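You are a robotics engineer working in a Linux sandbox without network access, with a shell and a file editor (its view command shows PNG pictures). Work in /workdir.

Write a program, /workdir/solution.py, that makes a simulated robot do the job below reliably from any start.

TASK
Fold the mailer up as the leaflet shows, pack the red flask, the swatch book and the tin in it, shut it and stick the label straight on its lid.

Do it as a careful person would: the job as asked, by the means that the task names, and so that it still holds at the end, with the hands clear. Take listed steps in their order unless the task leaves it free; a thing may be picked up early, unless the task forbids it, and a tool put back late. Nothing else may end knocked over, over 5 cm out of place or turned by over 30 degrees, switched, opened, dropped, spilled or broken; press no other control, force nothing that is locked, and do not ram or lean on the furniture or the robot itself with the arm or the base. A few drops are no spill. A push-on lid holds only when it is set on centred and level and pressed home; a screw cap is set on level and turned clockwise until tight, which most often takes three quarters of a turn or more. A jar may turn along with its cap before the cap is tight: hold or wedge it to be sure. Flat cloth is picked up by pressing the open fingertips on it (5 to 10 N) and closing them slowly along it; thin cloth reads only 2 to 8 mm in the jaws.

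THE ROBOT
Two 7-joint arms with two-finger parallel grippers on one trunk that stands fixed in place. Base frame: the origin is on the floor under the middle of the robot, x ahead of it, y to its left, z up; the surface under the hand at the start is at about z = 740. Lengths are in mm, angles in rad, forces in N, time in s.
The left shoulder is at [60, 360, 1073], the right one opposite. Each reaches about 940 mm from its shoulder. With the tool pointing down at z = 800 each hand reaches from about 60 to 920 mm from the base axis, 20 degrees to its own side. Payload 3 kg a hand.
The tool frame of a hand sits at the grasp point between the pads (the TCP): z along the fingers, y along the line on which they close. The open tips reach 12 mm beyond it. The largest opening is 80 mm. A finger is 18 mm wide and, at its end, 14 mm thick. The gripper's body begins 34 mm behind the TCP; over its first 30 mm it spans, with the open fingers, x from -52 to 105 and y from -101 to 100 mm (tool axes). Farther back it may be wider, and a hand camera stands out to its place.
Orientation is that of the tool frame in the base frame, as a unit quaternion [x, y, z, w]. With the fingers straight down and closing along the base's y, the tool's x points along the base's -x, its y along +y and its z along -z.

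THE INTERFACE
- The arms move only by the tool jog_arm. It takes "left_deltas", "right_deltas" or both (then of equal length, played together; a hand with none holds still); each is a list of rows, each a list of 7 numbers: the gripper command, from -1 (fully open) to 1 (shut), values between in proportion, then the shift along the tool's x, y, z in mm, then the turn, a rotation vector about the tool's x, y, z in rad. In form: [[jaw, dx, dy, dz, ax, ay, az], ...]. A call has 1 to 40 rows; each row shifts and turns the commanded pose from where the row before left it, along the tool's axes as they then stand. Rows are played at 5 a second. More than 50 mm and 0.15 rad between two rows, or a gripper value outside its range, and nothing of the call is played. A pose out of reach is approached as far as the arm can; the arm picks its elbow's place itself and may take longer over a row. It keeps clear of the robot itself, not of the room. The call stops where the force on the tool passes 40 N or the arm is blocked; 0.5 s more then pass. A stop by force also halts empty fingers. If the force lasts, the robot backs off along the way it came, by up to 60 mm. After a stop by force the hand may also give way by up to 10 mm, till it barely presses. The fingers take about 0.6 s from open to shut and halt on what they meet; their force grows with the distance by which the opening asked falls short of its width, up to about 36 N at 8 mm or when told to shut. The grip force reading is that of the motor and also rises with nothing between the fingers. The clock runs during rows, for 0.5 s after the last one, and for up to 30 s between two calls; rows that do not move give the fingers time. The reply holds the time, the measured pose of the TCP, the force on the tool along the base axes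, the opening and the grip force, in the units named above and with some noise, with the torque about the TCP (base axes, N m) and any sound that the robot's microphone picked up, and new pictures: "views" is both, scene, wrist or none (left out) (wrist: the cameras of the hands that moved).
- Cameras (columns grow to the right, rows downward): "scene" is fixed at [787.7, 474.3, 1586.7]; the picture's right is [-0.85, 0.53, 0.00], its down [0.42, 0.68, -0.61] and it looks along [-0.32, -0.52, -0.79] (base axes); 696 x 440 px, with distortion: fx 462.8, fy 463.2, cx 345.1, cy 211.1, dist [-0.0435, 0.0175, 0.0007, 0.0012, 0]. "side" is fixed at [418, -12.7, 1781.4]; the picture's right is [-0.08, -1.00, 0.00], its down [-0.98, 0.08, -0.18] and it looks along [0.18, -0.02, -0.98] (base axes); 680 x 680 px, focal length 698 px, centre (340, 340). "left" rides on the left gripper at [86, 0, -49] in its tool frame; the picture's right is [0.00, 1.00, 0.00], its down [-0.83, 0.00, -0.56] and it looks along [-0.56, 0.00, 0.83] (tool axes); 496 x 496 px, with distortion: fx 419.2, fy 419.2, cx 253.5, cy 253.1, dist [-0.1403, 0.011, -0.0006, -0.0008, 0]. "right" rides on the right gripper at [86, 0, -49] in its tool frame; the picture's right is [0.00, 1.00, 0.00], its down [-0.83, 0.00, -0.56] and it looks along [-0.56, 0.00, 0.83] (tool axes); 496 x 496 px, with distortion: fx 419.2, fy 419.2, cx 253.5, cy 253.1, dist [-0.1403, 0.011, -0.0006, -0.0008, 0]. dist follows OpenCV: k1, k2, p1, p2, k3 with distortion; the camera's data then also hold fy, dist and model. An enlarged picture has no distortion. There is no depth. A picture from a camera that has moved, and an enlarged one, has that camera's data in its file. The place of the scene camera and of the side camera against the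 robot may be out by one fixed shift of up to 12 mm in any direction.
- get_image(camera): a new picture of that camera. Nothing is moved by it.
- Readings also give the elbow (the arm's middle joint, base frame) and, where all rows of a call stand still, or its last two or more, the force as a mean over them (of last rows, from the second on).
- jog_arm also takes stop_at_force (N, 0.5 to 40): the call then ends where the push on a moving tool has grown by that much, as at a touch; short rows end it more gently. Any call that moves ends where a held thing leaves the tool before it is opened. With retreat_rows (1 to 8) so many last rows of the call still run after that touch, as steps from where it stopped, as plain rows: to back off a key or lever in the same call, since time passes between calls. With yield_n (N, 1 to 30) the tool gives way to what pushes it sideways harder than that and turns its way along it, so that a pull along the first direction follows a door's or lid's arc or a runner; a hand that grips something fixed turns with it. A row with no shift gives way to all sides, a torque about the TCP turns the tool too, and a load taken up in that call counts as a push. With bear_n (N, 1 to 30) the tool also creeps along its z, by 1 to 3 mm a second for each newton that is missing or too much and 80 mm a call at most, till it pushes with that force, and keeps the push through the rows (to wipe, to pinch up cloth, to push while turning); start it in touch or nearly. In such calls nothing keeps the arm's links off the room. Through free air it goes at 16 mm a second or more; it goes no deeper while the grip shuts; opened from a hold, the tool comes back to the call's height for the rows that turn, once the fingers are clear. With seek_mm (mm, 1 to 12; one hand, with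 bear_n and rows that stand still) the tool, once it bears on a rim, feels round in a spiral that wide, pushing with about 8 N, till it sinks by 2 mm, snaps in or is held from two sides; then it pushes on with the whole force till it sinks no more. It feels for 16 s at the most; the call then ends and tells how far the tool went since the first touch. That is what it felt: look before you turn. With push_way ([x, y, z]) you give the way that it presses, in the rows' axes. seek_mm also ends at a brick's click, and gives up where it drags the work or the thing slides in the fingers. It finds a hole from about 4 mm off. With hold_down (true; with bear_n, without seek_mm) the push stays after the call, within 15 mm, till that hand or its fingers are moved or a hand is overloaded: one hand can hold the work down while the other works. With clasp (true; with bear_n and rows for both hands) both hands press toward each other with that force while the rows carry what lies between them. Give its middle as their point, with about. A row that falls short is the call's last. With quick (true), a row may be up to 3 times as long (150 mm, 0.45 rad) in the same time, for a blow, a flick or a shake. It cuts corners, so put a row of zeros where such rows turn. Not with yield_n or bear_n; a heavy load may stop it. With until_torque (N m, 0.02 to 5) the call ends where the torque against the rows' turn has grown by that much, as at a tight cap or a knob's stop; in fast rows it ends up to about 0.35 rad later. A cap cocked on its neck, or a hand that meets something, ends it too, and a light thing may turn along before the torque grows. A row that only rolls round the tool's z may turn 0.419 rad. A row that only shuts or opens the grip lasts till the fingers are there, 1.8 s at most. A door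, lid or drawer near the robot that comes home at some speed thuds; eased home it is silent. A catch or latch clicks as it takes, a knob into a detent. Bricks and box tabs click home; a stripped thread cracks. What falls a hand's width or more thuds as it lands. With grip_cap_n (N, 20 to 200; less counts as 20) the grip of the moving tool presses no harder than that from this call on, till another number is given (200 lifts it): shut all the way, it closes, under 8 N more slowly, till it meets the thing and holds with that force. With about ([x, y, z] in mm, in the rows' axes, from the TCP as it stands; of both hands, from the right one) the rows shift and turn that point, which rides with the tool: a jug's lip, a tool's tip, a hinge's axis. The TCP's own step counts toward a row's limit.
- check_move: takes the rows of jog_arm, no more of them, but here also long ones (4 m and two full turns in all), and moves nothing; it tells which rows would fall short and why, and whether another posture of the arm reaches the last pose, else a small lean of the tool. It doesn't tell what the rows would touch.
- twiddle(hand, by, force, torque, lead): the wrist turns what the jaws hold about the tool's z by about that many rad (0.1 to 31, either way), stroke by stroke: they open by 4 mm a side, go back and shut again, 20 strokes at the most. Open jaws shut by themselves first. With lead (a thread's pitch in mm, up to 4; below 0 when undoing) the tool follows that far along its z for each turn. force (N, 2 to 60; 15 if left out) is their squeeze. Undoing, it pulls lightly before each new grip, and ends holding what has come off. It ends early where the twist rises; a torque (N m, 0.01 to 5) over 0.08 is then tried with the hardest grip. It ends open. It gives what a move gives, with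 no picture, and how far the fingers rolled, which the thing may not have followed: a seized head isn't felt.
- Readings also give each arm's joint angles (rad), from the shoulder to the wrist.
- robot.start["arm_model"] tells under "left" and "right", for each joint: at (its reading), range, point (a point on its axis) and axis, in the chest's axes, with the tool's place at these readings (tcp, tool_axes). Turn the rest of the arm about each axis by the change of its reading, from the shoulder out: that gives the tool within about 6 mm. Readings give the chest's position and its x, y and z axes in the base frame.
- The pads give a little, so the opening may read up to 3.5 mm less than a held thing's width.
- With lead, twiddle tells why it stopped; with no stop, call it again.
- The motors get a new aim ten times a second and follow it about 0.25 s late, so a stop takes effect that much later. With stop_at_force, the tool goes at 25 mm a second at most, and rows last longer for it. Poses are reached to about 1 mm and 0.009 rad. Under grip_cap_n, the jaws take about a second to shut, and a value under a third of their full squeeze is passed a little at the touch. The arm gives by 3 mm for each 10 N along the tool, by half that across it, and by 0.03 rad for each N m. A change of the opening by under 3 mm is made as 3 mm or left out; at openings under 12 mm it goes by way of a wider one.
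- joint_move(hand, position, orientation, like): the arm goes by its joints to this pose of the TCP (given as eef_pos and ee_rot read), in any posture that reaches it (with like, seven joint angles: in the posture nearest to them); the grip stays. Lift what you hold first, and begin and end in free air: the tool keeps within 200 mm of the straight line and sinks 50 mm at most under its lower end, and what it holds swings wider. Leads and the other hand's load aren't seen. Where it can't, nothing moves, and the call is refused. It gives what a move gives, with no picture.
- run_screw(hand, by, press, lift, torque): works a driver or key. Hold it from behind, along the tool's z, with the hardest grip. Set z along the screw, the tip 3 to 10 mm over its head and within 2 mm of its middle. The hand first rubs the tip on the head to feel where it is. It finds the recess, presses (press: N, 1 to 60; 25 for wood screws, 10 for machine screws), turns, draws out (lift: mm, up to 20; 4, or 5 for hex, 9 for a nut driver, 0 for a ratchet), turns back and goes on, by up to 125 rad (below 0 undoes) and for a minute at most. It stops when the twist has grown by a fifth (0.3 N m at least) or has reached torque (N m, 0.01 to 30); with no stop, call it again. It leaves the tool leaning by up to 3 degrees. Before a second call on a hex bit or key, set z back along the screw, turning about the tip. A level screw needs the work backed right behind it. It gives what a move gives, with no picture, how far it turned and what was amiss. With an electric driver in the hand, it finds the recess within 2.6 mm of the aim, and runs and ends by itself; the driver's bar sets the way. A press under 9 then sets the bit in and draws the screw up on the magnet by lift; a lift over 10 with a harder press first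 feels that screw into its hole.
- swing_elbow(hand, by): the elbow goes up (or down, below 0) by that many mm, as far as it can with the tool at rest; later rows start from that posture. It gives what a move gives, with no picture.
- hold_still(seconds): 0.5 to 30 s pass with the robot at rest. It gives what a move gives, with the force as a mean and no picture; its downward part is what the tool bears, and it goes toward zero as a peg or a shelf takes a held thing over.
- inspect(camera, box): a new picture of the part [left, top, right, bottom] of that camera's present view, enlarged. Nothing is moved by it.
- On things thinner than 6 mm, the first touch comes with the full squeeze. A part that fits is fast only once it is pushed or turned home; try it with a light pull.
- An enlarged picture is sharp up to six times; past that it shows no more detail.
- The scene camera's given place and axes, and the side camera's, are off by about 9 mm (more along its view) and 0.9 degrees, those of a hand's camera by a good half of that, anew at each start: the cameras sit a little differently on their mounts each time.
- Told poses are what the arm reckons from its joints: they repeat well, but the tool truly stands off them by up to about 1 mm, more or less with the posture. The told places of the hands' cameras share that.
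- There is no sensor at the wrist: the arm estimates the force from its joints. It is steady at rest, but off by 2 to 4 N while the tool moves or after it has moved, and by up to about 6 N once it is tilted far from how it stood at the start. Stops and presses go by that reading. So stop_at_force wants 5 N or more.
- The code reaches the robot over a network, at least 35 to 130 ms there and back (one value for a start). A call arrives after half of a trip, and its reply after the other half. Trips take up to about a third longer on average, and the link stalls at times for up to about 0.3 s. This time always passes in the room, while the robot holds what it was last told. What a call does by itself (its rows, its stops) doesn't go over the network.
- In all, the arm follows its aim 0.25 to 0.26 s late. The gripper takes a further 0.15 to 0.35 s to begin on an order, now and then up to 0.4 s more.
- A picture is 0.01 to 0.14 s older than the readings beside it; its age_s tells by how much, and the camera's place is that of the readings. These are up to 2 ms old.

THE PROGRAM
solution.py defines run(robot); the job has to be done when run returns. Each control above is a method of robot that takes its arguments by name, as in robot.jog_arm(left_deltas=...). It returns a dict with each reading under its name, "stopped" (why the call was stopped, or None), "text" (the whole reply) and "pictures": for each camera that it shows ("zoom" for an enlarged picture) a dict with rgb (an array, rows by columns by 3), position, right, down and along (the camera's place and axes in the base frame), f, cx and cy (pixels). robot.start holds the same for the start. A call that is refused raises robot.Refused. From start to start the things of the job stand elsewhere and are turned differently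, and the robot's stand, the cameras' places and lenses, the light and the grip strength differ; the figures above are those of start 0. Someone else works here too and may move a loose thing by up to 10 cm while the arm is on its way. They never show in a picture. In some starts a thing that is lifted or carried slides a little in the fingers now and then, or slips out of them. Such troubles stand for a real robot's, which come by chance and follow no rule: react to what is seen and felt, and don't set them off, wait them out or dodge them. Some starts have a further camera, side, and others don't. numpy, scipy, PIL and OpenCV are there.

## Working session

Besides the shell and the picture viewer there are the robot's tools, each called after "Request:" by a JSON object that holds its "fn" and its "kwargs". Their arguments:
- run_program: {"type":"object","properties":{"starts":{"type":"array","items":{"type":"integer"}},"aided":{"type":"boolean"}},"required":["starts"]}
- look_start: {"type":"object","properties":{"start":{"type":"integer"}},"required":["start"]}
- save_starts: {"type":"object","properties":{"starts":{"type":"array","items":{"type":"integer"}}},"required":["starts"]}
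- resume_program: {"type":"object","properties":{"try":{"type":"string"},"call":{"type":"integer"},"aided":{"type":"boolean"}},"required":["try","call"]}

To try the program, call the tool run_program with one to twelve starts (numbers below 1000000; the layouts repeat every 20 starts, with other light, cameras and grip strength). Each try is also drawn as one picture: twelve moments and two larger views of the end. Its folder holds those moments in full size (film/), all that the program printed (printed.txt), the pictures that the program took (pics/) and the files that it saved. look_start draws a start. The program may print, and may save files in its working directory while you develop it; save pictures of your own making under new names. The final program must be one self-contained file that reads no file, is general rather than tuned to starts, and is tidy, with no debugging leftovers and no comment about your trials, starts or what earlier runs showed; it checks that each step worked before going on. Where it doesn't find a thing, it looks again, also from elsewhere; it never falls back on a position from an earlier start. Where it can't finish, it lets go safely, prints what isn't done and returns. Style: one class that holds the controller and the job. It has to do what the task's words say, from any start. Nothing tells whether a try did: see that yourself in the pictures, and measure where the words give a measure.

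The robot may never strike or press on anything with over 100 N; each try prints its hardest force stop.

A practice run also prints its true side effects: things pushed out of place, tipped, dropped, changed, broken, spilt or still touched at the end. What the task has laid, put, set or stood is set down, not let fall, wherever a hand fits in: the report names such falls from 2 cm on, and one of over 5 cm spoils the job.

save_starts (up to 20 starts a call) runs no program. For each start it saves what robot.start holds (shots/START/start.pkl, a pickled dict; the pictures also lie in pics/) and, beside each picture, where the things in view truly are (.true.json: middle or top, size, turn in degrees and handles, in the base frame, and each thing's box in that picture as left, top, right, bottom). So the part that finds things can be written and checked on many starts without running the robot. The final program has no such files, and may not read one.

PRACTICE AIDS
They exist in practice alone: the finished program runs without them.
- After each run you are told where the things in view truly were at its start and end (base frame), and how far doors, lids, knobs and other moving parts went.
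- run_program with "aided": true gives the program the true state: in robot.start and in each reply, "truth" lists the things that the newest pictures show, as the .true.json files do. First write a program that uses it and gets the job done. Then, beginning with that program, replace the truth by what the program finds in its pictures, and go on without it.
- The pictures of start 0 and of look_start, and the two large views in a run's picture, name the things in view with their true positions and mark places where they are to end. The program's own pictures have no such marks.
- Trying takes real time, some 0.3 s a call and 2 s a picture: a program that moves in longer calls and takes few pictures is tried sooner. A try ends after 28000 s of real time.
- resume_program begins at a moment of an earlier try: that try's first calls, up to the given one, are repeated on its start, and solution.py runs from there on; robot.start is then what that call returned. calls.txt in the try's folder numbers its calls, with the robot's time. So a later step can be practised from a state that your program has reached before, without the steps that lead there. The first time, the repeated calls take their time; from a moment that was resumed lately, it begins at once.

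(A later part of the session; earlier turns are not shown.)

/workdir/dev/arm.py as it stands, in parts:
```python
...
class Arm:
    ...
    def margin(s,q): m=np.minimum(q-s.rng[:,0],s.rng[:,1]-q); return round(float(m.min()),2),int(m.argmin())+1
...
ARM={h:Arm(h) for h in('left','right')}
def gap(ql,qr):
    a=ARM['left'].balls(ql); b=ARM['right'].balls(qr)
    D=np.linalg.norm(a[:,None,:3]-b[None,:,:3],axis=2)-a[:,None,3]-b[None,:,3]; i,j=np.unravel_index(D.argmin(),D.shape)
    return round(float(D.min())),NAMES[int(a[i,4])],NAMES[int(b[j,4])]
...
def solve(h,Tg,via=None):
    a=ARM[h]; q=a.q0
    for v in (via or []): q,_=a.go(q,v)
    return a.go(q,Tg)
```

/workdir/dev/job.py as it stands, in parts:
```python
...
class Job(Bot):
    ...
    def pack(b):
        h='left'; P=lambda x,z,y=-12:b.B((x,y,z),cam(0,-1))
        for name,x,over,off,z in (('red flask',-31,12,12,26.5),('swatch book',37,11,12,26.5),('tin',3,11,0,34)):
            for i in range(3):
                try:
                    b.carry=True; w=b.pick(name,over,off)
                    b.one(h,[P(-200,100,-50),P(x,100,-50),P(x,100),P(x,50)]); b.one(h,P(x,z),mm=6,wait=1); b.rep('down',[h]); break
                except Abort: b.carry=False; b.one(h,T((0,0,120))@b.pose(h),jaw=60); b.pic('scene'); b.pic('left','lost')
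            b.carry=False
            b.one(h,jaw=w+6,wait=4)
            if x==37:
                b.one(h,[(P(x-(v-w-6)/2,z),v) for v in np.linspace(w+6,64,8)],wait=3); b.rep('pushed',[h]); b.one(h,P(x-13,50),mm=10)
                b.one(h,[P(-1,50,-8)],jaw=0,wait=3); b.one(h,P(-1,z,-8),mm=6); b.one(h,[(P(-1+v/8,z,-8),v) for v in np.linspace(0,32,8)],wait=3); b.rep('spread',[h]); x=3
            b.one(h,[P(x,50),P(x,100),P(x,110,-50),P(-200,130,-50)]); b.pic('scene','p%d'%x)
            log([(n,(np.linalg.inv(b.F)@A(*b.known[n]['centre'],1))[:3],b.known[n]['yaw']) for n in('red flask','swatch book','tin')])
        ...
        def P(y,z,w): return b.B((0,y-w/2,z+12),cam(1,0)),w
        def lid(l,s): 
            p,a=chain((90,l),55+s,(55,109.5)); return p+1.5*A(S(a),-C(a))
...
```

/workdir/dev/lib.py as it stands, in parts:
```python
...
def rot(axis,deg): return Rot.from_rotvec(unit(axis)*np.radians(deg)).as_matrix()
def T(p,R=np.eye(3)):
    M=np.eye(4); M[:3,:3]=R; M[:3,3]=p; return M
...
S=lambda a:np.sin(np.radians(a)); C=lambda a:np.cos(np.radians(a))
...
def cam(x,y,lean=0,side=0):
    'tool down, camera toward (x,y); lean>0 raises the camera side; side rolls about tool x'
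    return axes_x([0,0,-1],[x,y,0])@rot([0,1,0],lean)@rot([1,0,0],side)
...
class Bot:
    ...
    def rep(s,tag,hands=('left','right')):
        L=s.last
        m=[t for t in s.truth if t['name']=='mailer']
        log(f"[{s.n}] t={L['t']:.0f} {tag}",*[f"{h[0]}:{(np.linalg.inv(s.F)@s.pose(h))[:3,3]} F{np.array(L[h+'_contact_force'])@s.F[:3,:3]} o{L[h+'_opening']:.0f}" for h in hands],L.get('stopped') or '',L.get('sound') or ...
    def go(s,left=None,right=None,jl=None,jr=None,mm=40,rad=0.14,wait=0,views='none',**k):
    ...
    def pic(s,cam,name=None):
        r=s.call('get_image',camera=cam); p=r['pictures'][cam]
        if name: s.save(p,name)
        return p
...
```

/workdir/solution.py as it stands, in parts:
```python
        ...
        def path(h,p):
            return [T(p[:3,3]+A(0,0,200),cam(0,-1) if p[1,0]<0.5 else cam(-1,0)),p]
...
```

```bash
cd /workdir; for i in 3 5 7 8 9; do echo == $i; grep -v "^right {\|^left {" runs/084_start$i/log.txt | cut -c1-260; done; grep "^right {\|^left {" runs/084_start0/log.txt runs/084_start5/log.txt | cut -c1-900; grep -l "tool\|touch" runs/*/solution.py | head; grep -ln "16" runs/05[0-9]*/solution.py
```

```text
== 3
  ?? off left 47.5 ['left hand out of reach, approached as far as the arm can: row 12 (row 12: joint 2, 4 at its end (1 is at the shoulder); short by 20.0 mm and 0.017 rad)', 'right hand out of reach, approached as far as the arm can: row 12 (row 12: joint 2, 
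  ?? off right 43.8 ['left hand out of reach, approached as far as the arm can: row 12 (row 12: joint 2, 4 at its end (1 is at the shoulder); short by 20.0 mm and 0.017 rad)', 'right hand out of reach, approached as far as the arm can: row 12 (row 12: joint 2,
[1] t=4 survey l:[ 191.3  291.  1097.4] F[1.4 2.4 1.6] o80 r:[ 187.6 -282.7 1099.8] F[-3.   0.4  1. ] o80   |  ([446.0, -42.0, 742.0], -106.0, 0)
[2] t=7 a l:[-209.3  -54.3  256.9] F[-1.4  0.1  0.4] o80 r:[433.5  76.6 389.8] F[-0.9 -0.2  2.5] o80   |  ([446.0, -42.0, 742.0], -106.0, 0)
  ?? off left 44.2 ['left hand out of reach, approached as far as the arm can: row 10 (row 10: joint 7 at its end (1 is at the shoulder); short by 15.0 mm and 0.07 rad)', "left joints allow a turn about the tool's z of: [5.76, 0.0]"]
[4] t=12 b l:[213.8  80.  256. ] F[-1.3  1.3  1.5] o80 r:[433.4  76.9 389.7] F[ 0.7 -0.9  0.3] o80   |  ([446.0, -42.0, 742.0], -106.0, 0)
  ?? off left 407.5 ['left hand out of reach, approached as far as the arm can: row 12 (row 12: joint 1, 2 at its end (1 is at the shoulder); short by 29.0 mm and 0.087 rad)', "left joints allow a turn about the tool's z of: [3.665, -1.92]", "right joints allo
  ?? off right 238.7 ['left hand out of reach, approached as far as the arm can: row 12 (row 12: joint 1, 2 at its end (1 is at the shoulder); short by 29.0 mm and 0.087 rad)', "left joints allow a turn about the tool's z of: [3.665, -1.92]", "right joints all
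[5] t=15 c l:[-104.  -198.9  257.2] F[-1.2  0.6  0.8] o80 r:[433.1  76.9 389.8] F[ 0.1 -0.8  1.8] o80   |  ([446.0, -42.0, 742.0], -106.0, 0)
  !! call 6 stopped in row 12 (right hand): the force on the tool passed its limit at 40 N (the readings are from after the stop); the commanded pose is now the measured one
  !! call 7 stopped in row 2 (left hand): the force on the tool passed its limit at 64 N (the readings are from after the stop) (hand on the other arm); the commanded pose is now the measured one
[7] t=20 d l:[-118.9 -198.4  253.3] F[-2.6 -0.8  0.3] o80 r:[  79.7 -143.3  266.5] F[ 7.1 -2.5  0.3] o80   |  ([446.0, -42.0, 742.0], -106.0, 0)
  ?? off right 20.2 ["right joints allow a turn about the tool's z of: [3.491, -4.363]", 'stops so far: 2, the hardest at 64 N']
== 5
  ?? off left 57.3 ['left hand out of reach, approached as far as the arm can: row 14 (row 14: joint 2, 4 at its end (1 is at the shoulder); short by 27.0 mm and 0.017 rad)', "left joints allow a turn about the tool's z of: [1.745, -1.745]", "right joints allo
  ?? off right 37.7 ['left hand out of reach, approached as far as the arm can: row 14 (row 14: joint 2, 4 at its end (1 is at the shoulder); short by 27.0 mm and 0.017 rad)', "left joints allow a turn about the tool's z of: [1.745, -1.745]", "right joints all
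[1] t=5 survey l:[ 200.1  305.6 1101.4] F[ 1.3  1.4 -0.2] o80 r:[ 181.5 -279.8 1104.1] F[-0.3  0.7 -0.8] o80   |  ([343.0, -25.0, 742.0], -86.0, 0)
  ?? off left 173.0 ['left hand out of reach, approached as far as the arm can: row 2 (row 2: joint 2, 4 at its end (1 is at the shoulder); short by 10.0 mm and 0.07 rad)', "left joints allow a turn about the tool's z of: [1.571, -0.524]", "right joints allow 
  ?? off right 238.5 ['left hand out of reach, approached as far as the arm can: row 2 (row 2: joint 2, 4 at its end (1 is at the shoulder); short by 10.0 mm and 0.07 rad)', "left joints allow a turn about the tool's z of: [1.571, -0.524]", "right joints allow
[2] t=7 a l:[-323.8  -96.8  347.5] F[0.1 1.2 1.2] o80 r:[ 285.1 -137.8  368.6] F[-1.2  0.9  0.1] o80   |  ([343.0, -25.0, 742.0], -86.0, 0)
  ?? off left 178.2 ['left hand out of reach, approached as far as the arm can: row 6 (row 6: the arm would meet the other arm; short by 29.0 mm and 0.122 rad)', "left joints allow a turn about the tool's z of: [5.585, 0.0]"]
[4] t=13 b l:[101.1 -79.2 256.6] F[-1.8  0.6 -0.2] o80 r:[ 285.1 -137.7  368.6] F[-0.8  0.2 -0.2] o80   |  ([343.0, -25.0, 742.0], -86.0, 0)
  ?? off left 419.6 ['left hand out of reach, approached as far as the arm can: row 9 (row 9: joint 4, 7 at its end (1 is at the shoulder); short by 32.0 mm and 0.07 rad)', "left joints allow a turn about the tool's z of: [0.873, 0.0]", "right joints allow a t
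  ?? off right 256.3 ['left hand out of reach, approached as far as the arm can: row 9 (row 9: joint 4, 7 at its end (1 is at the shoulder); short by 32.0 mm and 0.07 rad)', "left joints allow a turn about the tool's z of: [0.873, 0.0]", "right joints allow a 
[5] t=15 c l:[-184.9 -151.3  257.1] F[-1.3 -0.5  1.6] o80 r:[459.2  24.  389.9] F[-1.4 -1.5  0.4] o80   |  ([343.0, -25.0, 742.0], -86.0, 0)
  !! call 6 stopped in row 14 (left hand): the force on the tool passed its limit at 52 N (the readings are from after the stop) (hand on the other arm); the commanded pose is now the measured one
  !! call 7 stopped in row 2 (right hand): the force on the tool passed its limit at 40 N (the readings are from after the stop); the commanded pose is now the measured one
[7] t=20 d l:[-192.2 -150.8  252.1] F[-0.9  0.1  1.2] o80 r:[  15.6 -151.9  260.1] F[ 0.6 -0.4  0.2] o80   |  ([343.0, -25.0, 742.0], -86.0, 0)
== 7
  ?? off left 55.2 ['left hand out of reach, approached as far as the arm can: row 11 (row 11: joint 2, 4 at its end (1 is at the shoulder); short by 28.0 mm and 0.017 rad)', "left joints allow a turn about the tool's z of: [1.571, -0.873]", "right joints allo
  ?? off right 40.4 ['left hand out of reach, approached as far as the arm can: row 11 (row 11: joint 2, 4 at its end (1 is at the shoulder); short by 28.0 mm and 0.017 rad)', "left joints allow a turn about the tool's z of: [1.571, -0.873]", "right joints all
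[1] t=3 survey l:[ 197.7  281.7 1094. ] F[-0.6  0.5 -0.9] o80 r:[ 182.4 -274.7 1103.3] F[-2.   1.4  1.6] o80   |  ([386.0, 8.0, 742.0], 150.0, 0)
  ?? off left 157.5 ['left hand out of reach, approached as far as the arm can: row 1 (row 1: joint 2, 4 at its end (1 is at the shoulder); short by 9.0 mm and 0.07 rad)', "left joints allow a turn about the tool's z of: [1.396, -1.047]", "right joints allow a
  ?? off right 270.4 ['left hand out of reach, approached as far as the arm can: row 1 (row 1: joint 2, 4 at its end (1 is at the shoulder); short by 9.0 mm and 0.07 rad)', "left joints allow a turn about the tool's z of: [1.396, -1.047]", "right joints allow 
[2] t=4 a l:[ 292.5 -140.1  351. ] F[ 1.1  0.4 -0.9] o80 r:[  6.  353.8 366.4] F[3.5 1.7 1.9] o80   |  ([386.0, 8.0, 742.0], 150.0, 0)
  ?? off left 28.7 ["left hand out of reach, approached as far as the arm can: row 9 (row 9: the arm would meet the robot's body; short by 28.0 mm and 0.0 rad)", "left joints allow a turn about the tool's z of: [5.236, 0.0]"]
  ?? off left 215.0 ['left hand out of reach, approached as far as the arm can: row 5 (row 5: the arm would meet the other arm; short by 27.0 mm and 0.122 rad)', "left joints allow a turn about the tool's z of: [5.585, -0.349]"]
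[4] t=8 b l:[ 97.3 212.2 262.3] F[ 2.1 -0.7 -1.5] o80 r:[  6.5 353.7 366.4] F[2.  0.7 2.2] o80   |  ([386.0, 8.0, 742.0], 150.0, 0)
  ?? off left 471.6 ['left hand out of reach, approached as far as the arm can: row 8 (row 8: joint 2, 4 at its end (1 is at the shoulder); short by 14.0 mm and 0.017 rad)', "left joints allow a turn about the tool's z of: [4.363, -1.222]", "right joints allow
  ?? off right 239.5 ['left hand out of reach, approached as far as the arm can: row 8 (row 8: joint 2, 4 at its end (1 is at the shoulder); short by 14.0 mm and 0.017 rad)', "left joints allow a turn about the tool's z of: [4.363, -1.222]", "right joints allo
[5] t=11 c l:[302.4  30.  257.7] F[ 0.4  0.2 -0.5] o80 r:[-256.2  415.7  391.7] F[2.4 0.3 0.6] o80   |  ([386.0, 8.0, 742.0], 150.0, 0)
  !! call 6 stopped in row 14 (right hand): the force on the tool passed its limit at 40 N (the readings are from after the stop) (hand on the other arm); the commanded pose is now the measured one
  !! call 7 stopped in row 2 (left hand): the force on the tool passed its limit at 41 N (the readings are from after the stop) (hand on the other arm); the commanded pose is now the measured one
[7] t=16 d l:[304.   20.  253.4] F[ 0.5 -2.5 -1.4] o80 r:[188.2 191.9 258.3] F[2.3 1.6 1.4] o80   |  ([386.0, 8.0, 742.0], 150.0, 0)
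== 8
  ?? off left 48.1 ['left hand out of reach, approached as far as the arm can: row 9 (row 9: joint 2, 4 at its end (1 is at the shoulder); short by 10.0 mm and 0.017 rad)', "left joints allow a turn about the tool's z of: [1.745, -1.047]", "right joints allow 
  ?? off right 40.8 ['left hand out of reach, approached as far as the arm can: row 9 (row 9: joint 2, 4 at its end (1 is at the shoulder); short by 10.0 mm and 0.017 rad)', "left joints allow a turn about the tool's z of: [1.745, -1.047]", "right joints allow
[1] t=3 survey l:[ 191.8  284.8 1097.7] F[ 1.4 -0.7 -1. ] o80 r:[ 184.4 -282.3 1100.1] F[1.1 1.5 0.5] o80   |  ([395.0, -37.0, 742.0], -104.0, 0)
[2] t=6 a l:[-212.3  -48.7  257.5] F[-1. -1.  0.] o80 r:[430.3 111.3 389.6] F[-2.7  0.5 -1. ] o80   |  ([395.0, -37.0, 742.0], -104.0, 0)
  ?? off left 42.4 ['left hand out of reach, approached as far as the arm can: row 10 (row 10: the arm would meet the other arm; short by 11.0 mm and 0.052 rad)', "left joints allow a turn about the tool's z of: [5.934, 0.0]"]
[4] t=12 b l:[219.   71.5 258.3] F[ 1.4 -1.3 -1.2] o80 r:[430.5 111.5 389.7] F[-0.1  0.1  0. ] o80   |  ([395.0, -37.0, 742.0], -104.0, 0)
  ?? off left 365.8 ['left hand out of reach, approached as far as the arm can: row 14 (row 14: joint 2, 4 at its end (1 is at the shoulder); short by 37.0 mm and 0.017 rad)', "left joints allow a turn about the tool's z of: [3.665, -1.92]", "right joints allo
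  ?? off right 189.7 ['left hand out of reach, approached as far as the arm can: row 14 (row 14: joint 2, 4 at its end (1 is at the shoulder); short by 37.0 mm and 0.017 rad)', "left joints allow a turn about the tool's z of: [3.665, -1.92]", "right joints all
[5] t=15 c l:[-168.2 -203.   267.8] F[-1.4  0.9 -0.8] o80 r:[395.6 110.1 365.8] F[-1.3 -0.   2.1] o80   |  ([395.0, -37.0, 742.0], -104.0, 0)
  !! call 7 stopped in row 3 (left hand): the force on the tool passed its limit at 50 N (the readings are from after the stop) (hand on the other arm); the commanded pose is now the measured one
[7] t=21 d l:[-180.1 -201.4  265. ] F[-2.5  1.8 -1.4] o80 r:[  19.6 -158.8  256.2] F[2.6 1.  0.4] o80   |  ([395.0, -37.0, 742.0], -104.0, 0)
== 9
  ?? off left 48.6 ['left hand out of reach, approached as far as the arm can: row 8 (row 8: joint 2, 4 at its end (1 is at the shoulder); short by 18.0 mm and 0.017 rad)', "left joints allow a turn about the tool's z of: [1.745, -0.524]", "right joints allow 
  ?? off right 39.3 ['left hand out of reach, approached as far as the arm can: row 8 (row 8: joint 2, 4 at its end (1 is at the shoulder); short by 18.0 mm and 0.017 rad)', "left joints allow a turn about the tool's z of: [1.745, -0.524]", "right joints allow
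[1] t=2 survey l:[ 192.5  296.6 1099. ] F[ 1.9  0.3 -1.5] o80 r:[ 175. -264. 1107.] F[ 0.9  0.2 -0.4] o80   |  ([481.0, 54.0, 741.0], -94.0, 0)
[2] t=5 a l:[-229.7   -9.8  256.4] F[-2.5  2.  -2.3] o80 r:[537.2 -42.6 391.8] F[-0.2 -0.  -0.5] o80   |  ([481.0, 54.0, 741.0], -94.0, 0)
[4] t=12 b l:[243.   66.4 258.7] F[-2.2 -0.9 -1.3] o80 r:[537.3 -42.6 391.6] F[ 0.1 -0.4  0.1] o80   |  ([481.0, 54.0, 741.0], -94.0, 0)
  ?? off left 294.0 ['left hand out of reach, approached as far as the arm can: row 13 (row 13: joint 1, 4 at its end (1 is at the shoulder); short by 21.0 mm and 0.052 rad)', "left joints allow a turn about the tool's z of: [3.491, -2.269]", "right joints all
  ?? off right 340.9 ['left hand out of reach, approached as far as the arm can: row 13 (row 13: joint 1, 4 at its end (1 is at the shoulder); short by 21.0 mm and 0.052 rad)', "left joints allow a turn about the tool's z of: [3.491, -2.269]", "right joints al
[5] t=15 c l:[-165.1 -176.2  257.7] F[-0.5  1.6 -2.4] o80 r:[537.  -42.7 391.8] F[ 0.1  0.1 -0.6] o80   |  ([481.0, 54.0, 741.0], -94.0, 0)
  !! call 6 stopped in row 14 (left hand): the force on the tool passed its limit at 40 N (the readings are from after the stop) (hand on the other arm); the commanded pose is now the measured one
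  !! call 7 stopped in row 2 (left hand): the force on the tool passed its limit at 57 N (the readings are from after the stop) (hand on the other arm); the commanded pose is now the measured one
[7] t=21 d l:[-177.1 -174.6  254.9] F[-1.7  1.8  0.6] o80 r:[  25.9 -166.   261.8] F[ 1.   1.4 -0.6] o80   |  ([481.0, 54.0, 741.0], -94.0, 0)
  ?? off right 11.2 ["right joints allow a turn about the tool's z of: [3.491, -4.363]", 'stops so far: 2, the hardest at 57 N']
runs/084_start0/log.txt:right {'stopped': None, 'text': 'left hand would fall short: row 1, 2 (row 1: the arm would meet the other arm; short by 113.0 mm and 0.279 rad; no clear posture reaches the last pose from here; it does with the tool turned by [0.07, -0.489, -0.192] rad about the base axes)\nright hand would fall short: row 1 (row 1: the arm would meet the other arm; short by 90.0 mm and 0.279 rad; another posture of the arm reaches the last pose)', 'left hand would fall short': 'row 1, 2 (row 1: the arm would meet the other arm; short by 113.0 mm and 0.279 rad; no clear posture reaches the last pose from here; it does with the tool turned by [0.07, -0.489, -0.192] rad about the base axes)', 'right hand would fall short': 'row 1 (row 1: the arm would meet the other arm; short by 90.0 mm and 0.279 rad; another posture of the arm reaches the last pose)', 'pictures': {}}
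runs/084_start0/log.txt:left {'stopped': None, 'text': 'every row is in reach', 'every row is in reach': '', 'pictures': {}}
runs/084_start5/log.txt:right {'stopped': None, 'text': 'left hand would fall short: row 1, 2 (row 1: the arm would meet the other arm; short by 36.0 mm and 0.192 rad; another posture of the arm reaches the last pose)\nright hand would fall short: row 1 (row 1: the arm would meet the other arm; short by 78.0 mm and 0.244 rad; no clear posture reaches the last pose from here; it does with the tool turned by [-0.192, 0.175, 0.0] rad about the base axes)', 'left hand would fall short': 'row 1, 2 (row 1: the arm would meet the other arm; short by 36.0 mm and 0.192 rad; another posture of the arm reaches the last pose)', 'right hand would fall short': 'row 1 (row 1: the arm would meet the other arm; short by 78.0 mm and 0.244 rad; no clear posture reaches the last pose from here; it does with the tool turned by [-0.192, 0.175, 0.0] rad about the base axes)', 'pictures': {}}
runs/084_start5/log.txt:left {'stopped': None, 'text': "left hand would fall short: row 2 (row 2: the arm would meet the robot's body; short by 12.0 mm and 0.087 rad; no clear posture reaches the last pose from here; it does with the tool turned by [-0.035, 0.524, 0.0] rad about the base axes)", 'left hand would fall short': "row 2 (row 2: the arm would meet the robot's body; short by 12.0 mm and 0.087 rad; no clear posture reaches the last pose from here; it does with the tool turned by [-0.035, 0.524, 0.0] rad about the base axes)", 'pictures': {}}
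runs/051_start13/solution.py
runs/052_start13/solution.py
runs/053_start13/solution.py
runs/054_start13/solution.py
runs/055_start13/solution.py
runs/058_start18/solution.py
```

```bash
cd /workdir; grep -n "table\|16\|32" runs/05[1-4]*/solution.py | cut -c1-200 | head -12; grep -l "32" runs/05*/solution.py runs/04[89]*/solution.py; cat > tmp/f.py <<'E'
import sys; sys.path.insert(0,'/workdir/dev')
from lib import *
from arm import *
def twist(h,P):
    z=P[:3,2]; ax=np.cross([0,0,-1],z); n=np.linalg.norm(ax); sw=ax/n*np.arccos(np.clip(-z[2],-1,1)) if n>1e-9 else ax
    x=Rot.from_rotvec(-sw).apply(P[:3,0]); az=np.degrees(np.arctan2(P[1,3]-(360 if h=='left' else -360),P[0,3]-60))
    return sw,(np.degrees(np.arctan2(x[1],x[0]))-az+45)%360+az-45
def swing(h,a,b,n=6):
    (s0,t0),(s1,t1)=twist(h,a),twist(h,b)
    return [T(a[:3,3]+(b[:3,3]-a[:3,3])*u,Rot.from_rotvec(s0+(s1-s0)*u).as_matrix()@cam(C(t0+(t1-t0)*u),S(t0+(t1-t0)*u))) for u in np.linspace(0,1,n+1)[1:]]
PARK={'left':T((470,480,1020),cam(-1,0)),'right':T((470,-480,1020),cam(-1,0))}
def sol(h,P):
    up=P.copy(); up[2,3]=1000
    return solve(h,P,[PARK[h]]+swing(h,PARK[h],up))
if __name__=='__main__':
  L=[(556,-63,-123),(401,-75,-49),(415,-63,-100),(432,-154,-79),(343,-25,-86),(386,8,150),(481,54,-94),(583,22,-179),(435,68,55),(552,94,-100),(340,-38,-90),(400,0,0),(400,0,90),(550,0,90),(550,100,120),(400,-100,30)]
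  for x,y,yaw in L:
    F=T((x,y,740),rot([0,0,1],yaw)); res=[]
    for w,hd in(('left','right'),('right','left')):
      for X in (-28,28):
        for d in (0,-20,20):
            qh,eh=sol(hd,F@T((X,46-abs(d)*.8,10),cam(S(d),C(d),-30)))
            for side in(1,-1):
              for lean in (0,-12,12):
                q,e=sol(w,F@T((X,-165,13),cam(side,0,lean))); q2,e2=ARM[w].go(q,F@T((X,-80,39),cam(side,0,lean)))
                if max(e,e2,eh)<2: res.append((min(gap(*((qq,qh) if w=='left' else (qh,qq))) for qq in(q,q2)),w,X,d,side,lean,ARM[w].margin(q),ARM[hd].margin(qh)))
    res.sort(reverse=True); print(x,y,yaw,len(res)); print('   ',res[0] if res else None); r0=[r for r in res if r[3]==0 and r[5]==0]; print('   ',r0[0] if r0 else None)
E
time python3 tmp/f.py
```

```text
runs/051_start13/solution.py:14:    for zz in (25,22,19,16):
runs/051_start13/solution.py:16:    b.go(right=[(B((89.5,0,16),R),0)],mm=2,wait=5,views=V); b.rep('pinch')
runs/052_start13/solution.py:14:    for zz in (25,22,19,16):
runs/052_start13/solution.py:16:    b.go(right=[(B((89.5,0,16),R),0)],mm=2,wait=5,views=V); b.rep('pinch')
runs/053_start13/solution.py:14:    for zz in (25,22,19,16):
runs/053_start13/solution.py:16:    b.go(right=[(B((89.5,0,16),R),0)],mm=2,wait=5,views=V); b.rep('pinch')
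runs/054_start13/solution.py:14:    for zz in (25,22,19,16):
runs/054_start13/solution.py:16:    b.go(right=[(B((89.5,0,16),R),0)],mm=2,wait=5,views=V); b.rep('pinch')
556 -63 -123 40
    ((30, 'wrist', 'bar'), 'left', 28, 0, 1, -12, (0.02, 7), (0.95, 2))
    ((25, 'wrist', 'bar'), 'left', 28, 0, 1, 0, (0.06, 7), (0.95, 2))
401 -75 -49 30
    ((30, 'palm', 'palm'), 'right', 28, 0, 1, -12, (0.12, 4), (1.01, 2))
    None
415 -63 -100 46
    ((30, 'wrist', 'bar'), 'left', -28, 0, -1, -12, (0.42, 4), (0.99, 7))
    ((27, 'wrist', 'bar'), 'left', -28, 0, -1, 0, (0.44, 4), (0.99, 7))
432 -154 -79 30
    ((30, 'bar', 'bar'), 'right', -28, 0, 1, -12, (0.19, 4), (0.81, 2))
    ((28, 'bar', 'wrist'), 'right', 28, 0, -1, 0, (0.12, 4), (0.66, 2))
343 -25 -86 42
    ((30, 'palm', 'palm'), 'right', 28, 0, 1, 12, (0.29, 4), (1.04, 2))
    ((30, 'bar', 'wrist'), 'right', -28, 0, -1, 0, (0.34, 7), (0.91, 4))
386 8 150 54
    ((30, 'palm', 'palm'), 'right', 28, 0, 1, 12, (0.67, 7), (0.14, 7))
    ((25, 'wrist', 'bar'), 'right', -28, 0, -1, 0, (0.9, 2), (0.17, 7))
481 54 -94 50
    ((30, 'palm', 'palm'), 'left', -28, 0, -1, -12, (0.44, 4), (0.73, 2))
    ((19, 'wrist', 'bar'), 'left', -28, 0, -1, 0, (0.3, 4), (0.73, 2))
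583 22 -179 60
    ((31, 'palm', 'palm'), 'left', 28, 0, 1, 0, (0.76, 4), (0.91, 6))
    ((31, 'palm', 'palm'), 'left', 28, 0, 1, 0, (0.76, 4), (0.91, 6))
435 68 55 42
    ((30, 'palm', 'palm'), 'left', 28, 0, 1, -12, (0.94, 2), (0.03, 7))
    ((7, 'bar', 'wrist'), 'left', -28, 0, 1, 0, (0.95, 2), (0.11, 7))
552 94 -100 55
    ((30, 'palm', 'palm'), 'left', 28, 0, 1, 12, (0.41, 4), (0.61, 2))
    ((17, 'wrist', 'bar'), 'left', 28, 0, -1, 0, (0.43, 4), (0.61, 2))
340 -38 -90 51
    ((30, 'palm', 'palm'), 'right', 28, 0, -1, -12, (0.18, 7), (1.01, 2))
    ((29, 'wrist', 'bar'), 'left', -28, 0, 1, 0, (0.28, 7), (0.91, 4))
400 0 0 33
    ((31, 'palm', 'palm'), 'right', -28, 0, -1, 0, (0.3, 4), (0.6, 4))
    ((31, 'palm', 'palm'), 'right', -28, 0, -1, 0, (0.3, 4), (0.6, 4))
400 0 90 60
    ((30, 'wrist', 'bar'), 'right', -28, 0, 1, 12, (0.1, 7), (0.43, 7))
    ((27, 'wrist', 'bar'), 'right', 28, 0, 1, 0, (0.1, 7), (0.31, 6))
550 0 90 72
    ((23, 'bar', 'wrist'), 'left', -28, 0, 1, -12, (0.65, 2), (0.09, 7))
    ((12, 'bar', 'wrist'), 'left', -28, 0, 1, 0, (0.59, 2), (0.09, 7))
550 100 120 36
    ((31, 'palm', 'palm'), 'left', -28, 0, -1, 0, (0.1, 7), (0.15, 7))
    ((31, 'palm', 'palm'), 'left', -28, 0, -1, 0, (0.1, 7), (0.15, 7))
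400 -100 30 60
    ((31, 'palm', 'palm'), 'right', -28, 0, -1, 0, (0.41, 4), (0.03, 6))
    ((31, 'palm', 'palm'), 'right', -28, 0, -1, 0, (0.41, 4), (0.03, 6))
real	0m36.973s
user	0m36.914s
sys	0m0.100s
```

```bash
cd /workdir
mkdir -p src; cat > src/10_head.py <<'E'
"""Folds a roll-end mailer, packs three things in it, shuts it and labels it.

Lengths are in mm and angles in degrees.  The mailer's frame lies on the table under the middle
of its floor, with X to the right and Y toward the lid.
"""
import cv2
import numpy as np
from scipy import ndimage
from scipy.spatial.transform import Rotation

HANDS = ("left", "right")
OTHER = {"left": "right", "right": "left"}
SIDE = {"left": -1, "right": 1}        # the side of the mailer, along its X, where a hand works
TABLE = 740.0
TRAVEL_HEIGHT = TABLE + 265            # fingertips pass over the open lid from here up
CAMERA_AT = (86, 0, -49)               # hand camera in the tool frame
CAMERA_TILT = 34.26                    # angle between its view and the fingers
TIP = 12                               # the fingertips reach this far beyond the tool's origin

E
cat > src/20_geom.py <<'E'

def vec(*values):
    return np.array(values, float)


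def sin(degrees):
    return np.sin(np.radians(degrees))


def cos(degrees):
    return np.cos(np.radians(degrees))


def wrap(degrees):
    return (degrees + 180) % 360 - 180


def heading(v):
    return np.degrees(np.arctan2(v[1], v[0]))


def spin(rotvec):
    return cv2.Rodrigues(np.asarray(rotvec, float))[0]


def rotvec(matrix):
    return Rotation.from_matrix(matrix).as_rotvec()


def turn(axis, degrees):
    return spin(np.radians(degrees) * np.eye(3)["xyz".index(axis)])


def pose(point=(0, 0, 0), rotation=np.eye(3)):
    matrix = np.eye(4)
    matrix[:3, :3], matrix[:3, 3] = rotation, point
    return matrix


def on_table(x, y, yaw):
    return pose((x, y, TABLE), turn("z", yaw))


def raised(frame, height):
    return pose((0, 0, height)) @ frame


def apply(frame, points):
    return np.asarray(points, float) @ frame[:3, :3].T + frame[:3, 3]


def upright(yaw, lean=0):
    """The tool pointing down with its camera toward yaw; a lean above 0 raises the camera."""
    return turn("z", yaw) @ turn("x", 180) @ turn("y", lean)


def viewpoint(target, yaw, slant, distance):
    """The tool pose whose camera looks at target from the side yaw, slant off the vertical."""
    rotation = upright(yaw, CAMERA_TILT - slant)
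    ahead = vec(*CAMERA_AT) + distance * vec(-sin(CAMERA_TILT), 0, cos(CAMERA_TILT))
    return pose(np.asarray(target) - rotation @ ahead, rotation)


def between(start, end, part):
    swing = rotvec(start[:3, :3].T @ end[:3, :3])
    return pose(start[:3, 3] + part * (end[:3, 3] - start[:3, 3]),
                start[:3, :3] @ spin(part * swing))


def ramp(keys, counts):
    """Steps from each tuple of numbers to the next; the first tuple itself is left out."""
    keys = np.array(keys, float)
    return [k for a, b, n in zip(keys, keys[1:], counts) for k in np.linspace(a, b, n + 1)[1:]]

E
cat > src/50_motion.py <<'E'

class MailerJob:
    """The controller of both arms and the job itself."""

    def __init__(self, robot):
        self.robot = robot
        self.state = dict(robot.start)
        self.aim = {h: self.measured(h) for h in HANDS}
        self.jaws = {h: self.state[h + "_opening"] for h in HANDS}
        self.arms = {h: self.build_arm(h) for h in HANDS}
        self.mount = {h: np.zeros(6) for h in HANDS}     # how each camera sits off its told place
        self.place = np.zeros(3)                         # x, y and yaw of the mailer
        self.angles = dict.fromkeys(list(PANELS)[1:], 0.0)

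    # ------------------------------------------------------------------ the arms

    def measured(self, hand):
        return pose(self.state[hand + "_eef_pos"],
                    Rotation.from_quat(self.state[hand + "_ee_rot"]).as_matrix())

    def joints(self, hand):
        return np.array(self.state[hand + "_joint angles"], float)

    def build_arm(self, hand):
        """Joint axes of an arm, and balls (link, middle, radius) that fill its links."""
        model, chest = self.robot.start["arm_model"][hand], vec(*self.state["chest position"])
        points, axes = np.array(model["point"]) + chest, np.array(model["axis"], float)
        axes /= np.linalg.norm(axes, axis=1)[:, None]
        tool = pose(np.array(model["tcp"]) + chest, spin(rotvec(np.array(model["tool_axes"]).T)))
        inward, forward, up = SIDE[hand] * axes[5], SIDE[hand] * axes[4], -tool[:3, 2]
        wrist, flange = points[4], points[6]
        rods = [(2, points[0], points[2], 62),
                (3, points[3] - 45 * axes[3], points[3] + 45 * axes[3], 60),
                (4, wrist - 384 * forward, wrist - 230 * forward, 56),
                (4, wrist - 220 * forward + 30 * inward, wrist + 80 * inward, 50),
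                (5, wrist, flange + 107 * up, 50), (5, flange + 112 * up, flange + 20 * up, 46)]
        rods += [(6, apply(tool, a), apply(tool, b), radius) for a, b, radius in HAND_RODS]
        balls = np.array([(link, *middle, radius) for link, a, b, radius in rods for middle in
                          np.linspace(a, b, int(np.linalg.norm(b - a) / 20) + 2)])
        return {"rest": np.array(model["at"]), "range": np.array(model["range"]),
                "points": points, "axes": axes, "tool": tool, "balls": balls}

    def links(self, hand, joints):
        """How far each link is moved from where the arm's model has it."""
        arm, frame, frames = self.arms[hand], np.eye(4), []
        for point, axis, angle in zip(arm["points"], arm["axes"], joints - arm["rest"]):
            rotation = spin(axis * angle)
            frame = frame @ pose(point - rotation @ point, rotation)
            frames.append(frame)
        return np.array(frames)

    def balls(self, hand, joints):
        balls = self.arms[hand]["balls"]
        frames = self.links(hand, joints)[balls[:, 0].astype(int)]
        return np.einsum("nij,nj->ni", frames[:, :3, :3], balls[:, 1:4]) + frames[:, :3, 3], balls[:, 4]

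    def arm_gap(self, joints):
        (a, ra), (b, rb) = (self.balls(h, joints[h]) for h in HANDS)
        return (np.linalg.norm(a[:, None] - b, axis=2) - ra[:, None] - rb).min()

    def follow(self, hand, path, joints):
        """The joint angles after a path of nearby poses, or None where it is out of reach."""
        arm = self.arms[hand]
        low, high = arm["range"].T
        for goal in path:
            for _ in range(12):
                frames = self.links(hand, joints)
                tool = frames[-1] @ arm["tool"]
                error = np.r_[(goal[:3, 3] - tool[:3, 3]) / 300, rotvec(goal[:3, :3] @ tool[:3, :3].T)]
                if np.abs(error).max() < 0.01:
                    break
                axes = np.einsum("nij,nj->ni", frames[:, :3, :3], arm["axes"])
                points = np.einsum("nij,nj->ni", frames[:, :3, :3], arm["points"]) + frames[:, :3, 3]
                jacobian = np.vstack([np.cross(axes, tool[:3, 3] - points).T / 300, axes.T])
                homeward, free = 0.03 * np.r_[(arm["rest"] - joints)[:6], 0], np.ones(7)
                for _ in range(2):
                    usable = jacobian * free
                    inverse = usable.T @ np.linalg.inv(usable @ usable.T + 1e-4 * np.eye(6))
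                    step = free * (homeward + inverse @ (error - usable @ homeward))
                    free = free * (joints + step > low) * (joints + step < high)
                joints = np.clip(joints + step * min(1, 0.3 / (np.abs(step).max() + 1e-9)), low, high)
            else:
                return None
        return joints

    # ------------------------------------------------------------------ moving

    def call(self, control, **arguments):
        reply = getattr(self.robot, control)(**arguments)
        self.state.update(reply)
        return reply

    def rows(self, paths, mm, rad):
        """Cuts paths into rows.  A path lists poses or (pose, opening); paths run together."""
        rows = {h: [] for h in paths}
        now = {h: (self.aim[h], self.jaws[h]) for h in paths}
        for index in range(max(map(len, paths.values()))):
            legs = {}
            for hand, path in paths.items():
                goal = path[min(index, len(path) - 1)]
                goal, opening = goal if isinstance(goal, tuple) else (goal, now[hand][1])
                start, before = now[hand]
                legs[hand] = (start[:3, :3], goal[:3, 3] - start[:3, 3],
                              rotvec(start[:3, :3].T @ goal[:3, :3]), before, opening)
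                now[hand] = (goal, opening)
            count = int(max(max(np.linalg.norm(leg[1]) / mm, np.linalg.norm(leg[2]) / rad)
                            for leg in legs.values()) - 1e-6) + 1
            for hand, (rotation, shift, swing, before, opening) in legs.items():
                for k in range(count):
                    grip = 1 - (before + (opening - before) * (k + 1) / count) / 40
                    along = (rotation @ spin(swing * k / count)).T @ shift / count
                    rows[hand].append([float(v) for v in (np.clip(grip, -1, 1), *along, *swing / count)])
        return rows, now

    def move_both(self, paths, mm=40, rad=0.14, wait=0, **options):
        """Plays paths, mm and rad a row at the most; raises RuntimeError where they are cut short."""
        rows, ends = self.rows(paths, mm, rad)
        for hand in rows:
            rows[hand] += [[rows[hand][-1][0]] + [0.0] * 6] * wait
        text = ""
        for first in range(0, max(map(len, rows.values())), 40):
            part = {h + "_deltas": rows[h][first:first + 40] for h in rows}
            reply = self.call("jog_arm", **part, **options)
            text += reply["text"]
            if reply["stopped"] or "out of reach" in text:
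                break
        short = False
        for hand, (goal, opening) in ends.items():
            self.aim[hand], self.jaws[hand] = goal, opening
            short |= np.linalg.norm(self.measured(hand)[:3, 3] - goal[:3, 3]) > 12
        if reply["stopped"] or short:
            for hand in HANDS if reply["stopped"] else rows:
                self.aim[hand] = self.measured(hand)
            raise RuntimeError(reply["stopped"] or "a pose was out of reach")
        return text

    def move(self, hand, path=None, opening=None, **options):
        """Moves one hand along a path or to a pose; the jaws go to opening as it sets off."""
        path = [self.aim[hand]] if path is None else path if isinstance(path, list) else [path]
        if opening is not None:
            self.jaws[hand] = opening
        return self.move_both({hand: path}, **options)

    def route(self, hand, start, goal):
        """A way up, across and down that turns the wrist the way its last joint allows."""
        def tilt_and_yaw(frame):
            fingers = frame[:3, 2]
            axis = np.cross((0, 0, -1), fingers)
            tilt = axis / (np.linalg.norm(axis) + 1e-9) * np.arccos(np.clip(-fingers[2], -1, 1))
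            stop = heading(frame[:3, 3] - self.arms[hand]["points"][0]) - 45
            return np.r_[frame[:2, 3], max(frame[2, 3], TRAVEL_HEIGHT), tilt,
                         stop + (heading(spin(-tilt) @ frame[:3, 0]) - stop) % 360]

        def straight(a, b):
            count = int(np.linalg.norm(b[:3, 3] - a[:3, 3]) / 90) + 1
            return [between(a, b, (k + 1) / count) for k in range(count)]

        a, b = tilt_and_yaw(start), tilt_and_yaw(goal)
        count = int(np.linalg.norm((b - a) / vec(120, 120, 120, 0.4, 0.4, 0.4, 24))) + 1
        across = [pose(k[:3], spin(k[3:6]) @ upright(k[6])) for k in np.linspace(a, b, count + 1)]
        return straight(start, across[0]) + across[1:] + straight(across[-1], goal)

    def travel(self, hand, goal, opening=None):
        self.move(hand, self.route(hand, self.aim[hand], goal), opening, mm=48, rad=0.145)

    def park(self, *hands):
        self.move_both({h: self.route(h, self.aim[h], self.parked(h)) for h in hands}, mm=48, rad=0.145)

    @staticmethod
    def parked(hand):
        return pose((480, -500 * SIDE[hand], TABLE + 290), upright(180))

    def in_reach(self, paths):
        """Whether the robot itself expects to get along these paths."""
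        rows, _ = self.rows(paths, 2000, 1.5)
        reply = self.robot.check_move(**{h + "_deltas": rows[h] for h in rows})
        return "fall short" not in reply["text"]
E
cat > src/15_const.py <<'E'
# Rods (end, end, radius) that fill a hand, in the tool frame.
HAND_RODS = [((0, -72, -62), (0, 72, -62), 31), ((88, 0, -62), (30, 0, -90), 20),
             ((0, -65, -125), (0, 65, -125), 26), ((0, 0, 0), (0, 0, -40), 14)]


def box_outline(x0, x1, y0, y1):
    return [(x0, y0), (x1, y0), (x1, y1), (x0, y1)]


# The mailer's panels: parent, a point of the crease, the way out from the crease, and the outline.
PANELS = {
    "floor": (None, (0, 0), (0, 1), box_outline(-93.25, 93.25, -56.5, 56.5)),
    "front": ("floor", (0, -56.5), (0, -1), box_outline(-90.5, 90.5, -111.5, -56.5)),
    "back": ("floor", (0, 56.5), (0, 1), box_outline(-90.5, 90.5, 56.5, 111.5)),
    "lid": ("back", (0, 111.5), (0, 1), box_outline(-82.5, 82.5, 111.5, 221)),
    "tuck": ("lid", (0, 221), (0, 1), [(-77.5, 221), (77.5, 221), (77.5, 251), (72.2, 263.7),
                                       (59.5, 269), (-59.5, 269), (-72.2, 263.7), (-77.5, 251)]),
}
EAR = [(90.5, 59), (143, 59), (143, 93), (118, 108), (90.5, 110)]
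WING = [(82.5, 114), (95, 118), (108, 127), (120, 146), (128, 163), (128, 199), (82.5, 214)]
for _hand, _s in SIDE.items():
    for _name, _parent, _x, _flip, _outline in (
            ("wing", "lid", 82.5, 1, WING), ("front ear", "front", 90.5, -1, EAR),
            ("back ear", "back", 90.5, 1, EAR), ("wall", "floor", 93.25, 1, box_outline(93.25, 148.3, -58, 58)),
            ("top", _hand + " wall", 148.3, 1, box_outline(148.3, 155.2, -55, 55)),
            ("lining", _hand + " top", 155.2, 1, [(155.2, -54), (208, -50.5), (208, 50.5), (155.2, 54)])):
        PANELS[f"{_hand} {_name}"] = (_parent, (_s * _x, 0), (_s, 0),
                                      [(_s * x, _flip * y) for x, y in _outline])

E
cat > dev/mk <<'E'
#!/bin/bash
cat /workdir/src/*.py > /workdir/dev/core.py
E
chmod +x dev/mk; dev/mk
cat > dev/dbg.py <<'E'
import sys,os,time,pickle,traceback; sys.path.insert(0,'/workdir/dev')
from core import *
np.set_printoptions(precision=1,suppress=True,linewidth=220)
LOG=open('log.txt','a')
def log(*a): print(*a,file=LOG,flush=True)
SHORT={'mailer front wall':'front','mailer back wall':'back','mailer lid':'lid','mailer tuck flap':'tuck'}
for h in HANDS:
    for a,b in(('lid wing','wing'),('front ear','front ear'),('back ear','back ear'),('outer wall','wall'),('wall top','top'),('inner wall','lining')): SHORT[f'mailer {h} {a}']=f'{h} {b}'
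ab=lambda n:''.join(w[0] for w in n.split()) if ' ' in n else n[:2]
class Dbg(MailerJob):
    n=0; verbose=False
    def __init__(s,robot):
        super().__init__(robot); s.truth=robot.start.get('truth',[]); s.known={t['name']:t for t in s.truth}; s.kept=[]
    def call(s,control,**k):
        r=super().call(control,**k); s.n+=1
        for l in r.get('text','').split('\n'):
            if any(w in l for w in('heard','out of reach')): log(f'  ~[{s.n}]',l[:220])
        if r.get('stopped'): log(f'  !![{s.n}]',r['stopped'][:200])
        if r.get('truth'): s.truth=r['truth']; s.known.update({t['name']:t for t in s.truth})
        if s.verbose: s.rep('.'+control)
        return r
    def true_angles(s): return {SHORT[t['name']]:t['now'] for t in s.truth if t['name'] in SHORT and 'now' in t}
    def rep(s,tag,hands=HANDS):
        L=s.state; F=on_table(*s.place); m=[t for t in s.truth if t['name']=='mailer']
        log(f"[{s.n}] t={L['t']:.0f} {tag}",*[f"{h[0]}:{(np.linalg.inv(F)@s.measured(h))[:3,3]} F{np.array(L[h+'_contact_force'])@F[:3,:3]} o{L[h+'_opening']:.0f}" for h in hands],'|',' '.join(f'{ab(k)}={v:.0f}' for k,v in s.true_angles().items() if abs(v)>=1),(m[0]['centre'][:2],m[0]['yaw']) if m else '')
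E
cat > tmp/g.py <<'E'
import sys; sys.path.insert(0,'/workdir/dev')
from core import *
import pickle,time
class R: start=pickle.load(open('/workdir/shots/5/start.pkl','rb'))
j=MailerJob(R)
def t(h,P,q=None):
    t0=time.time(); q=j.follow(h,j.route(h,j.aim[h],j.parked(h))+j.route(h,j.parked(h),P),j.joints(h)); r=j.arms[h]['range']
    print(h,P[:3,3].round(),None if q is None else (q.round(2),np.minimum(q-r[:,0],r[:,1]-q).min().round(2)),round(time.time()-t0,3))
for h in HANDS:
    t(h,viewpoint((490,-270*SIDE[h],740),180,15,620))
    for c in((330,-60,740),(640,-130,740),(640,100,740),(420,-170,740)):
        for yaw in ((80,220) if h=='left' else (280,140)): t(h,viewpoint(c,yaw,15,440))
E
python3 tmp/g.py
```

```text
left [ 395.  270. 1264.] (array([-0.05, -0.43,  0.2 ,  1.96,  0.13,  1.94,  0.15]), np.float64(1.08)) 0.006
left [ 338.  -12. 1090.] (array([ 0.42, -0.14,  0.57,  2.12, -0.16,  1.38, -0.72]), np.float64(0.91)) 0.009
left [ 293.  -91. 1090.] (array([ 0.22, -0.21,  0.73,  2.21,  0.53,  1.12,  1.4 ]), np.float64(0.68)) 0.008
left [ 648.  -82. 1090.] (array([ 0.6 ,  0.93,  0.35,  0.61, -0.56,  1.82, -0.99]), np.float64(0.51)) 0.01
left [ 603. -161. 1090.] (array([0.48, 0.84, 0.41, 0.82, 0.03, 1.56, 1.47]), np.float64(0.61)) 0.009
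left [ 648.  148. 1090.] (array([ 0.19,  0.29,  0.29,  1.65, -0.41,  1.34, -1.16]), np.float64(1.38)) 0.008
left [ 603.   69. 1090.] (array([0.12, 0.3 , 0.32, 1.63, 0.21, 1.37, 1.08]), np.float64(1.0)) 0.007
left [ 428. -122. 1090.] (array([ 0.48,  0.38,  0.62,  1.55, -0.42,  1.56, -0.59]), np.float64(1.35)) 0.009
left [ 383. -201. 1090.] (array([0.36, 0.34, 0.69, 1.69, 0.13, 1.14, 1.66]), np.float64(0.41)) 0.009
right [ 395. -270. 1264.] (array([ 0.11, -0.42,  0.08,  1.96,  0.1 ,  1.93,  0.2 ]), np.float64(1.08)) 0.008
right [ 338. -108. 1090.] (array([ 0.57, -0.43,  0.27,  2.43, -0.16,  1.33, -0.89]), np.float64(0.6)) 0.01
right [ 293.  -29. 1090.] (array([ 0.35, -0.49,  0.42,  2.47,  0.56,  1.23,  1.2 ]), np.float64(0.57)) 0.01
right [ 648. -178. 1090.] (array([ 0.31,  0.24,  0.09,  1.71, -0.36,  1.29, -1.22]), np.float64(1.32)) 0.011
right [ 603.  -99. 1090.] (array([0.23, 0.25, 0.14, 1.68, 0.26, 1.39, 1.  ]), np.float64(1.08)) 0.009
right [ 648.   52. 1090.] (array([ 0.57,  0.75,  0.23,  0.92, -0.44,  1.68, -0.99]), np.float64(0.81)) 0.012
right [ 603.  131. 1090.] (array([0.49, 0.69, 0.27, 1.06, 0.16, 1.48, 1.38]), np.float64(0.7)) 0.011
right [ 428. -218. 1090.] (array([ 0.4 , -0.42,  0.1 ,  2.45, -0.3 ,  1.23, -1.14]), np.float64(0.58)) 0.01
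right [ 383. -139. 1090.] (array([ 0.21, -0.43,  0.23,  2.44,  0.41,  1.3 ,  0.96]), np.float64(0.6)) 0.009
```

```bash
cd /workdir; python3 - <<'E'
import pickle
s=pickle.load(open('shots/3/start.pkl','rb'))
for h in('left','right'): m=s['arm_model'][h]; print(m['range'][6],m['at'][6],m['axis'][6],m['axis'][0],m['tcp'])
E
```

```text
[-3.64774, 2.07694] 0.10978 [0.0016, -0.0003, 1.0] [0.0, 0.0, -1.0] [500.3, 303.1, -71.7]
[-3.64774, 2.07694] 0.26302 [-0.0005, -0.0004, -1.0] [0.0, 0.0, 1.0] [626.2, -217.0, -94.7]
```

```bash
cd /workdir; sed -i 's/self.arms\[hand\]\["points"\]\[0\]) - 45/self.arms[hand]["points"][0]) + 45 * SIDE[hand]/' src/50_motion.py; dev/mk; cat > solution.py <<'E'
import sys; sys.path.insert(0,'/workdir/dev')
from dbg import *
def run(robot):
    b=Dbg(robot); P={}
    def keep(h,n):
        p=b.call('get_image',camera=h)['pictures'][h]; P[n+h[0]]=dict(p,hand=h,tools={g:b.measured(g) for g in HANDS},joints={g:b.joints(g) for g in HANDS},jaws=dict(b.jaws),truth=b.truth)
    try:
        b.move_both({h:b.route(h,b.aim[h],viewpoint((490,-280*SIDE[h],740),180,15,620)) for h in HANDS},wait=1)
        for h in HANDS: keep(h,'s')
        m=b.known['mailer']; b.place=vec(*m['centre'][:2],m['yaw']); F=on_table(*b.place); c=apply(F,(0,70,0))
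        b.park(*HANDS)
        for h in HANDS:
            for n,y in zip('ab',(100,-35)):
                b.travel(h,viewpoint(c,180+SIDE[h]*y,15,440)); b.move(h,wait=0); keep(h,n)
            if h=='left':
                for n in('red flask','swatch book','tin'): b.travel(h,viewpoint(b.known[n]['centre'],180,12,290)); keep(h,n[-4:].strip())
            else:
                b.travel(h,viewpoint(b.known['label']['centre'],180,10,260)); keep(h,'label')
            b.park(h)
        if os.getcwd().endswith('start5'):
            for y in(0,-150):
              for x in (220,190,170,150,130):
                for yaw in (270,180):
                    r,_=b.rows({'right':b.route('right',b.aim['right'],pose((x,y,753),upright(yaw)))},2000,1.5)
                    log(x,y,yaw,b.robot.check_move(right_deltas=r['right'])['text'][:150])
    except RuntimeError as e: log('FAIL',e); b.rep('fail')
    pickle.dump(P,open('views.pkl','wb'))
E
```

```text
(no output)
```

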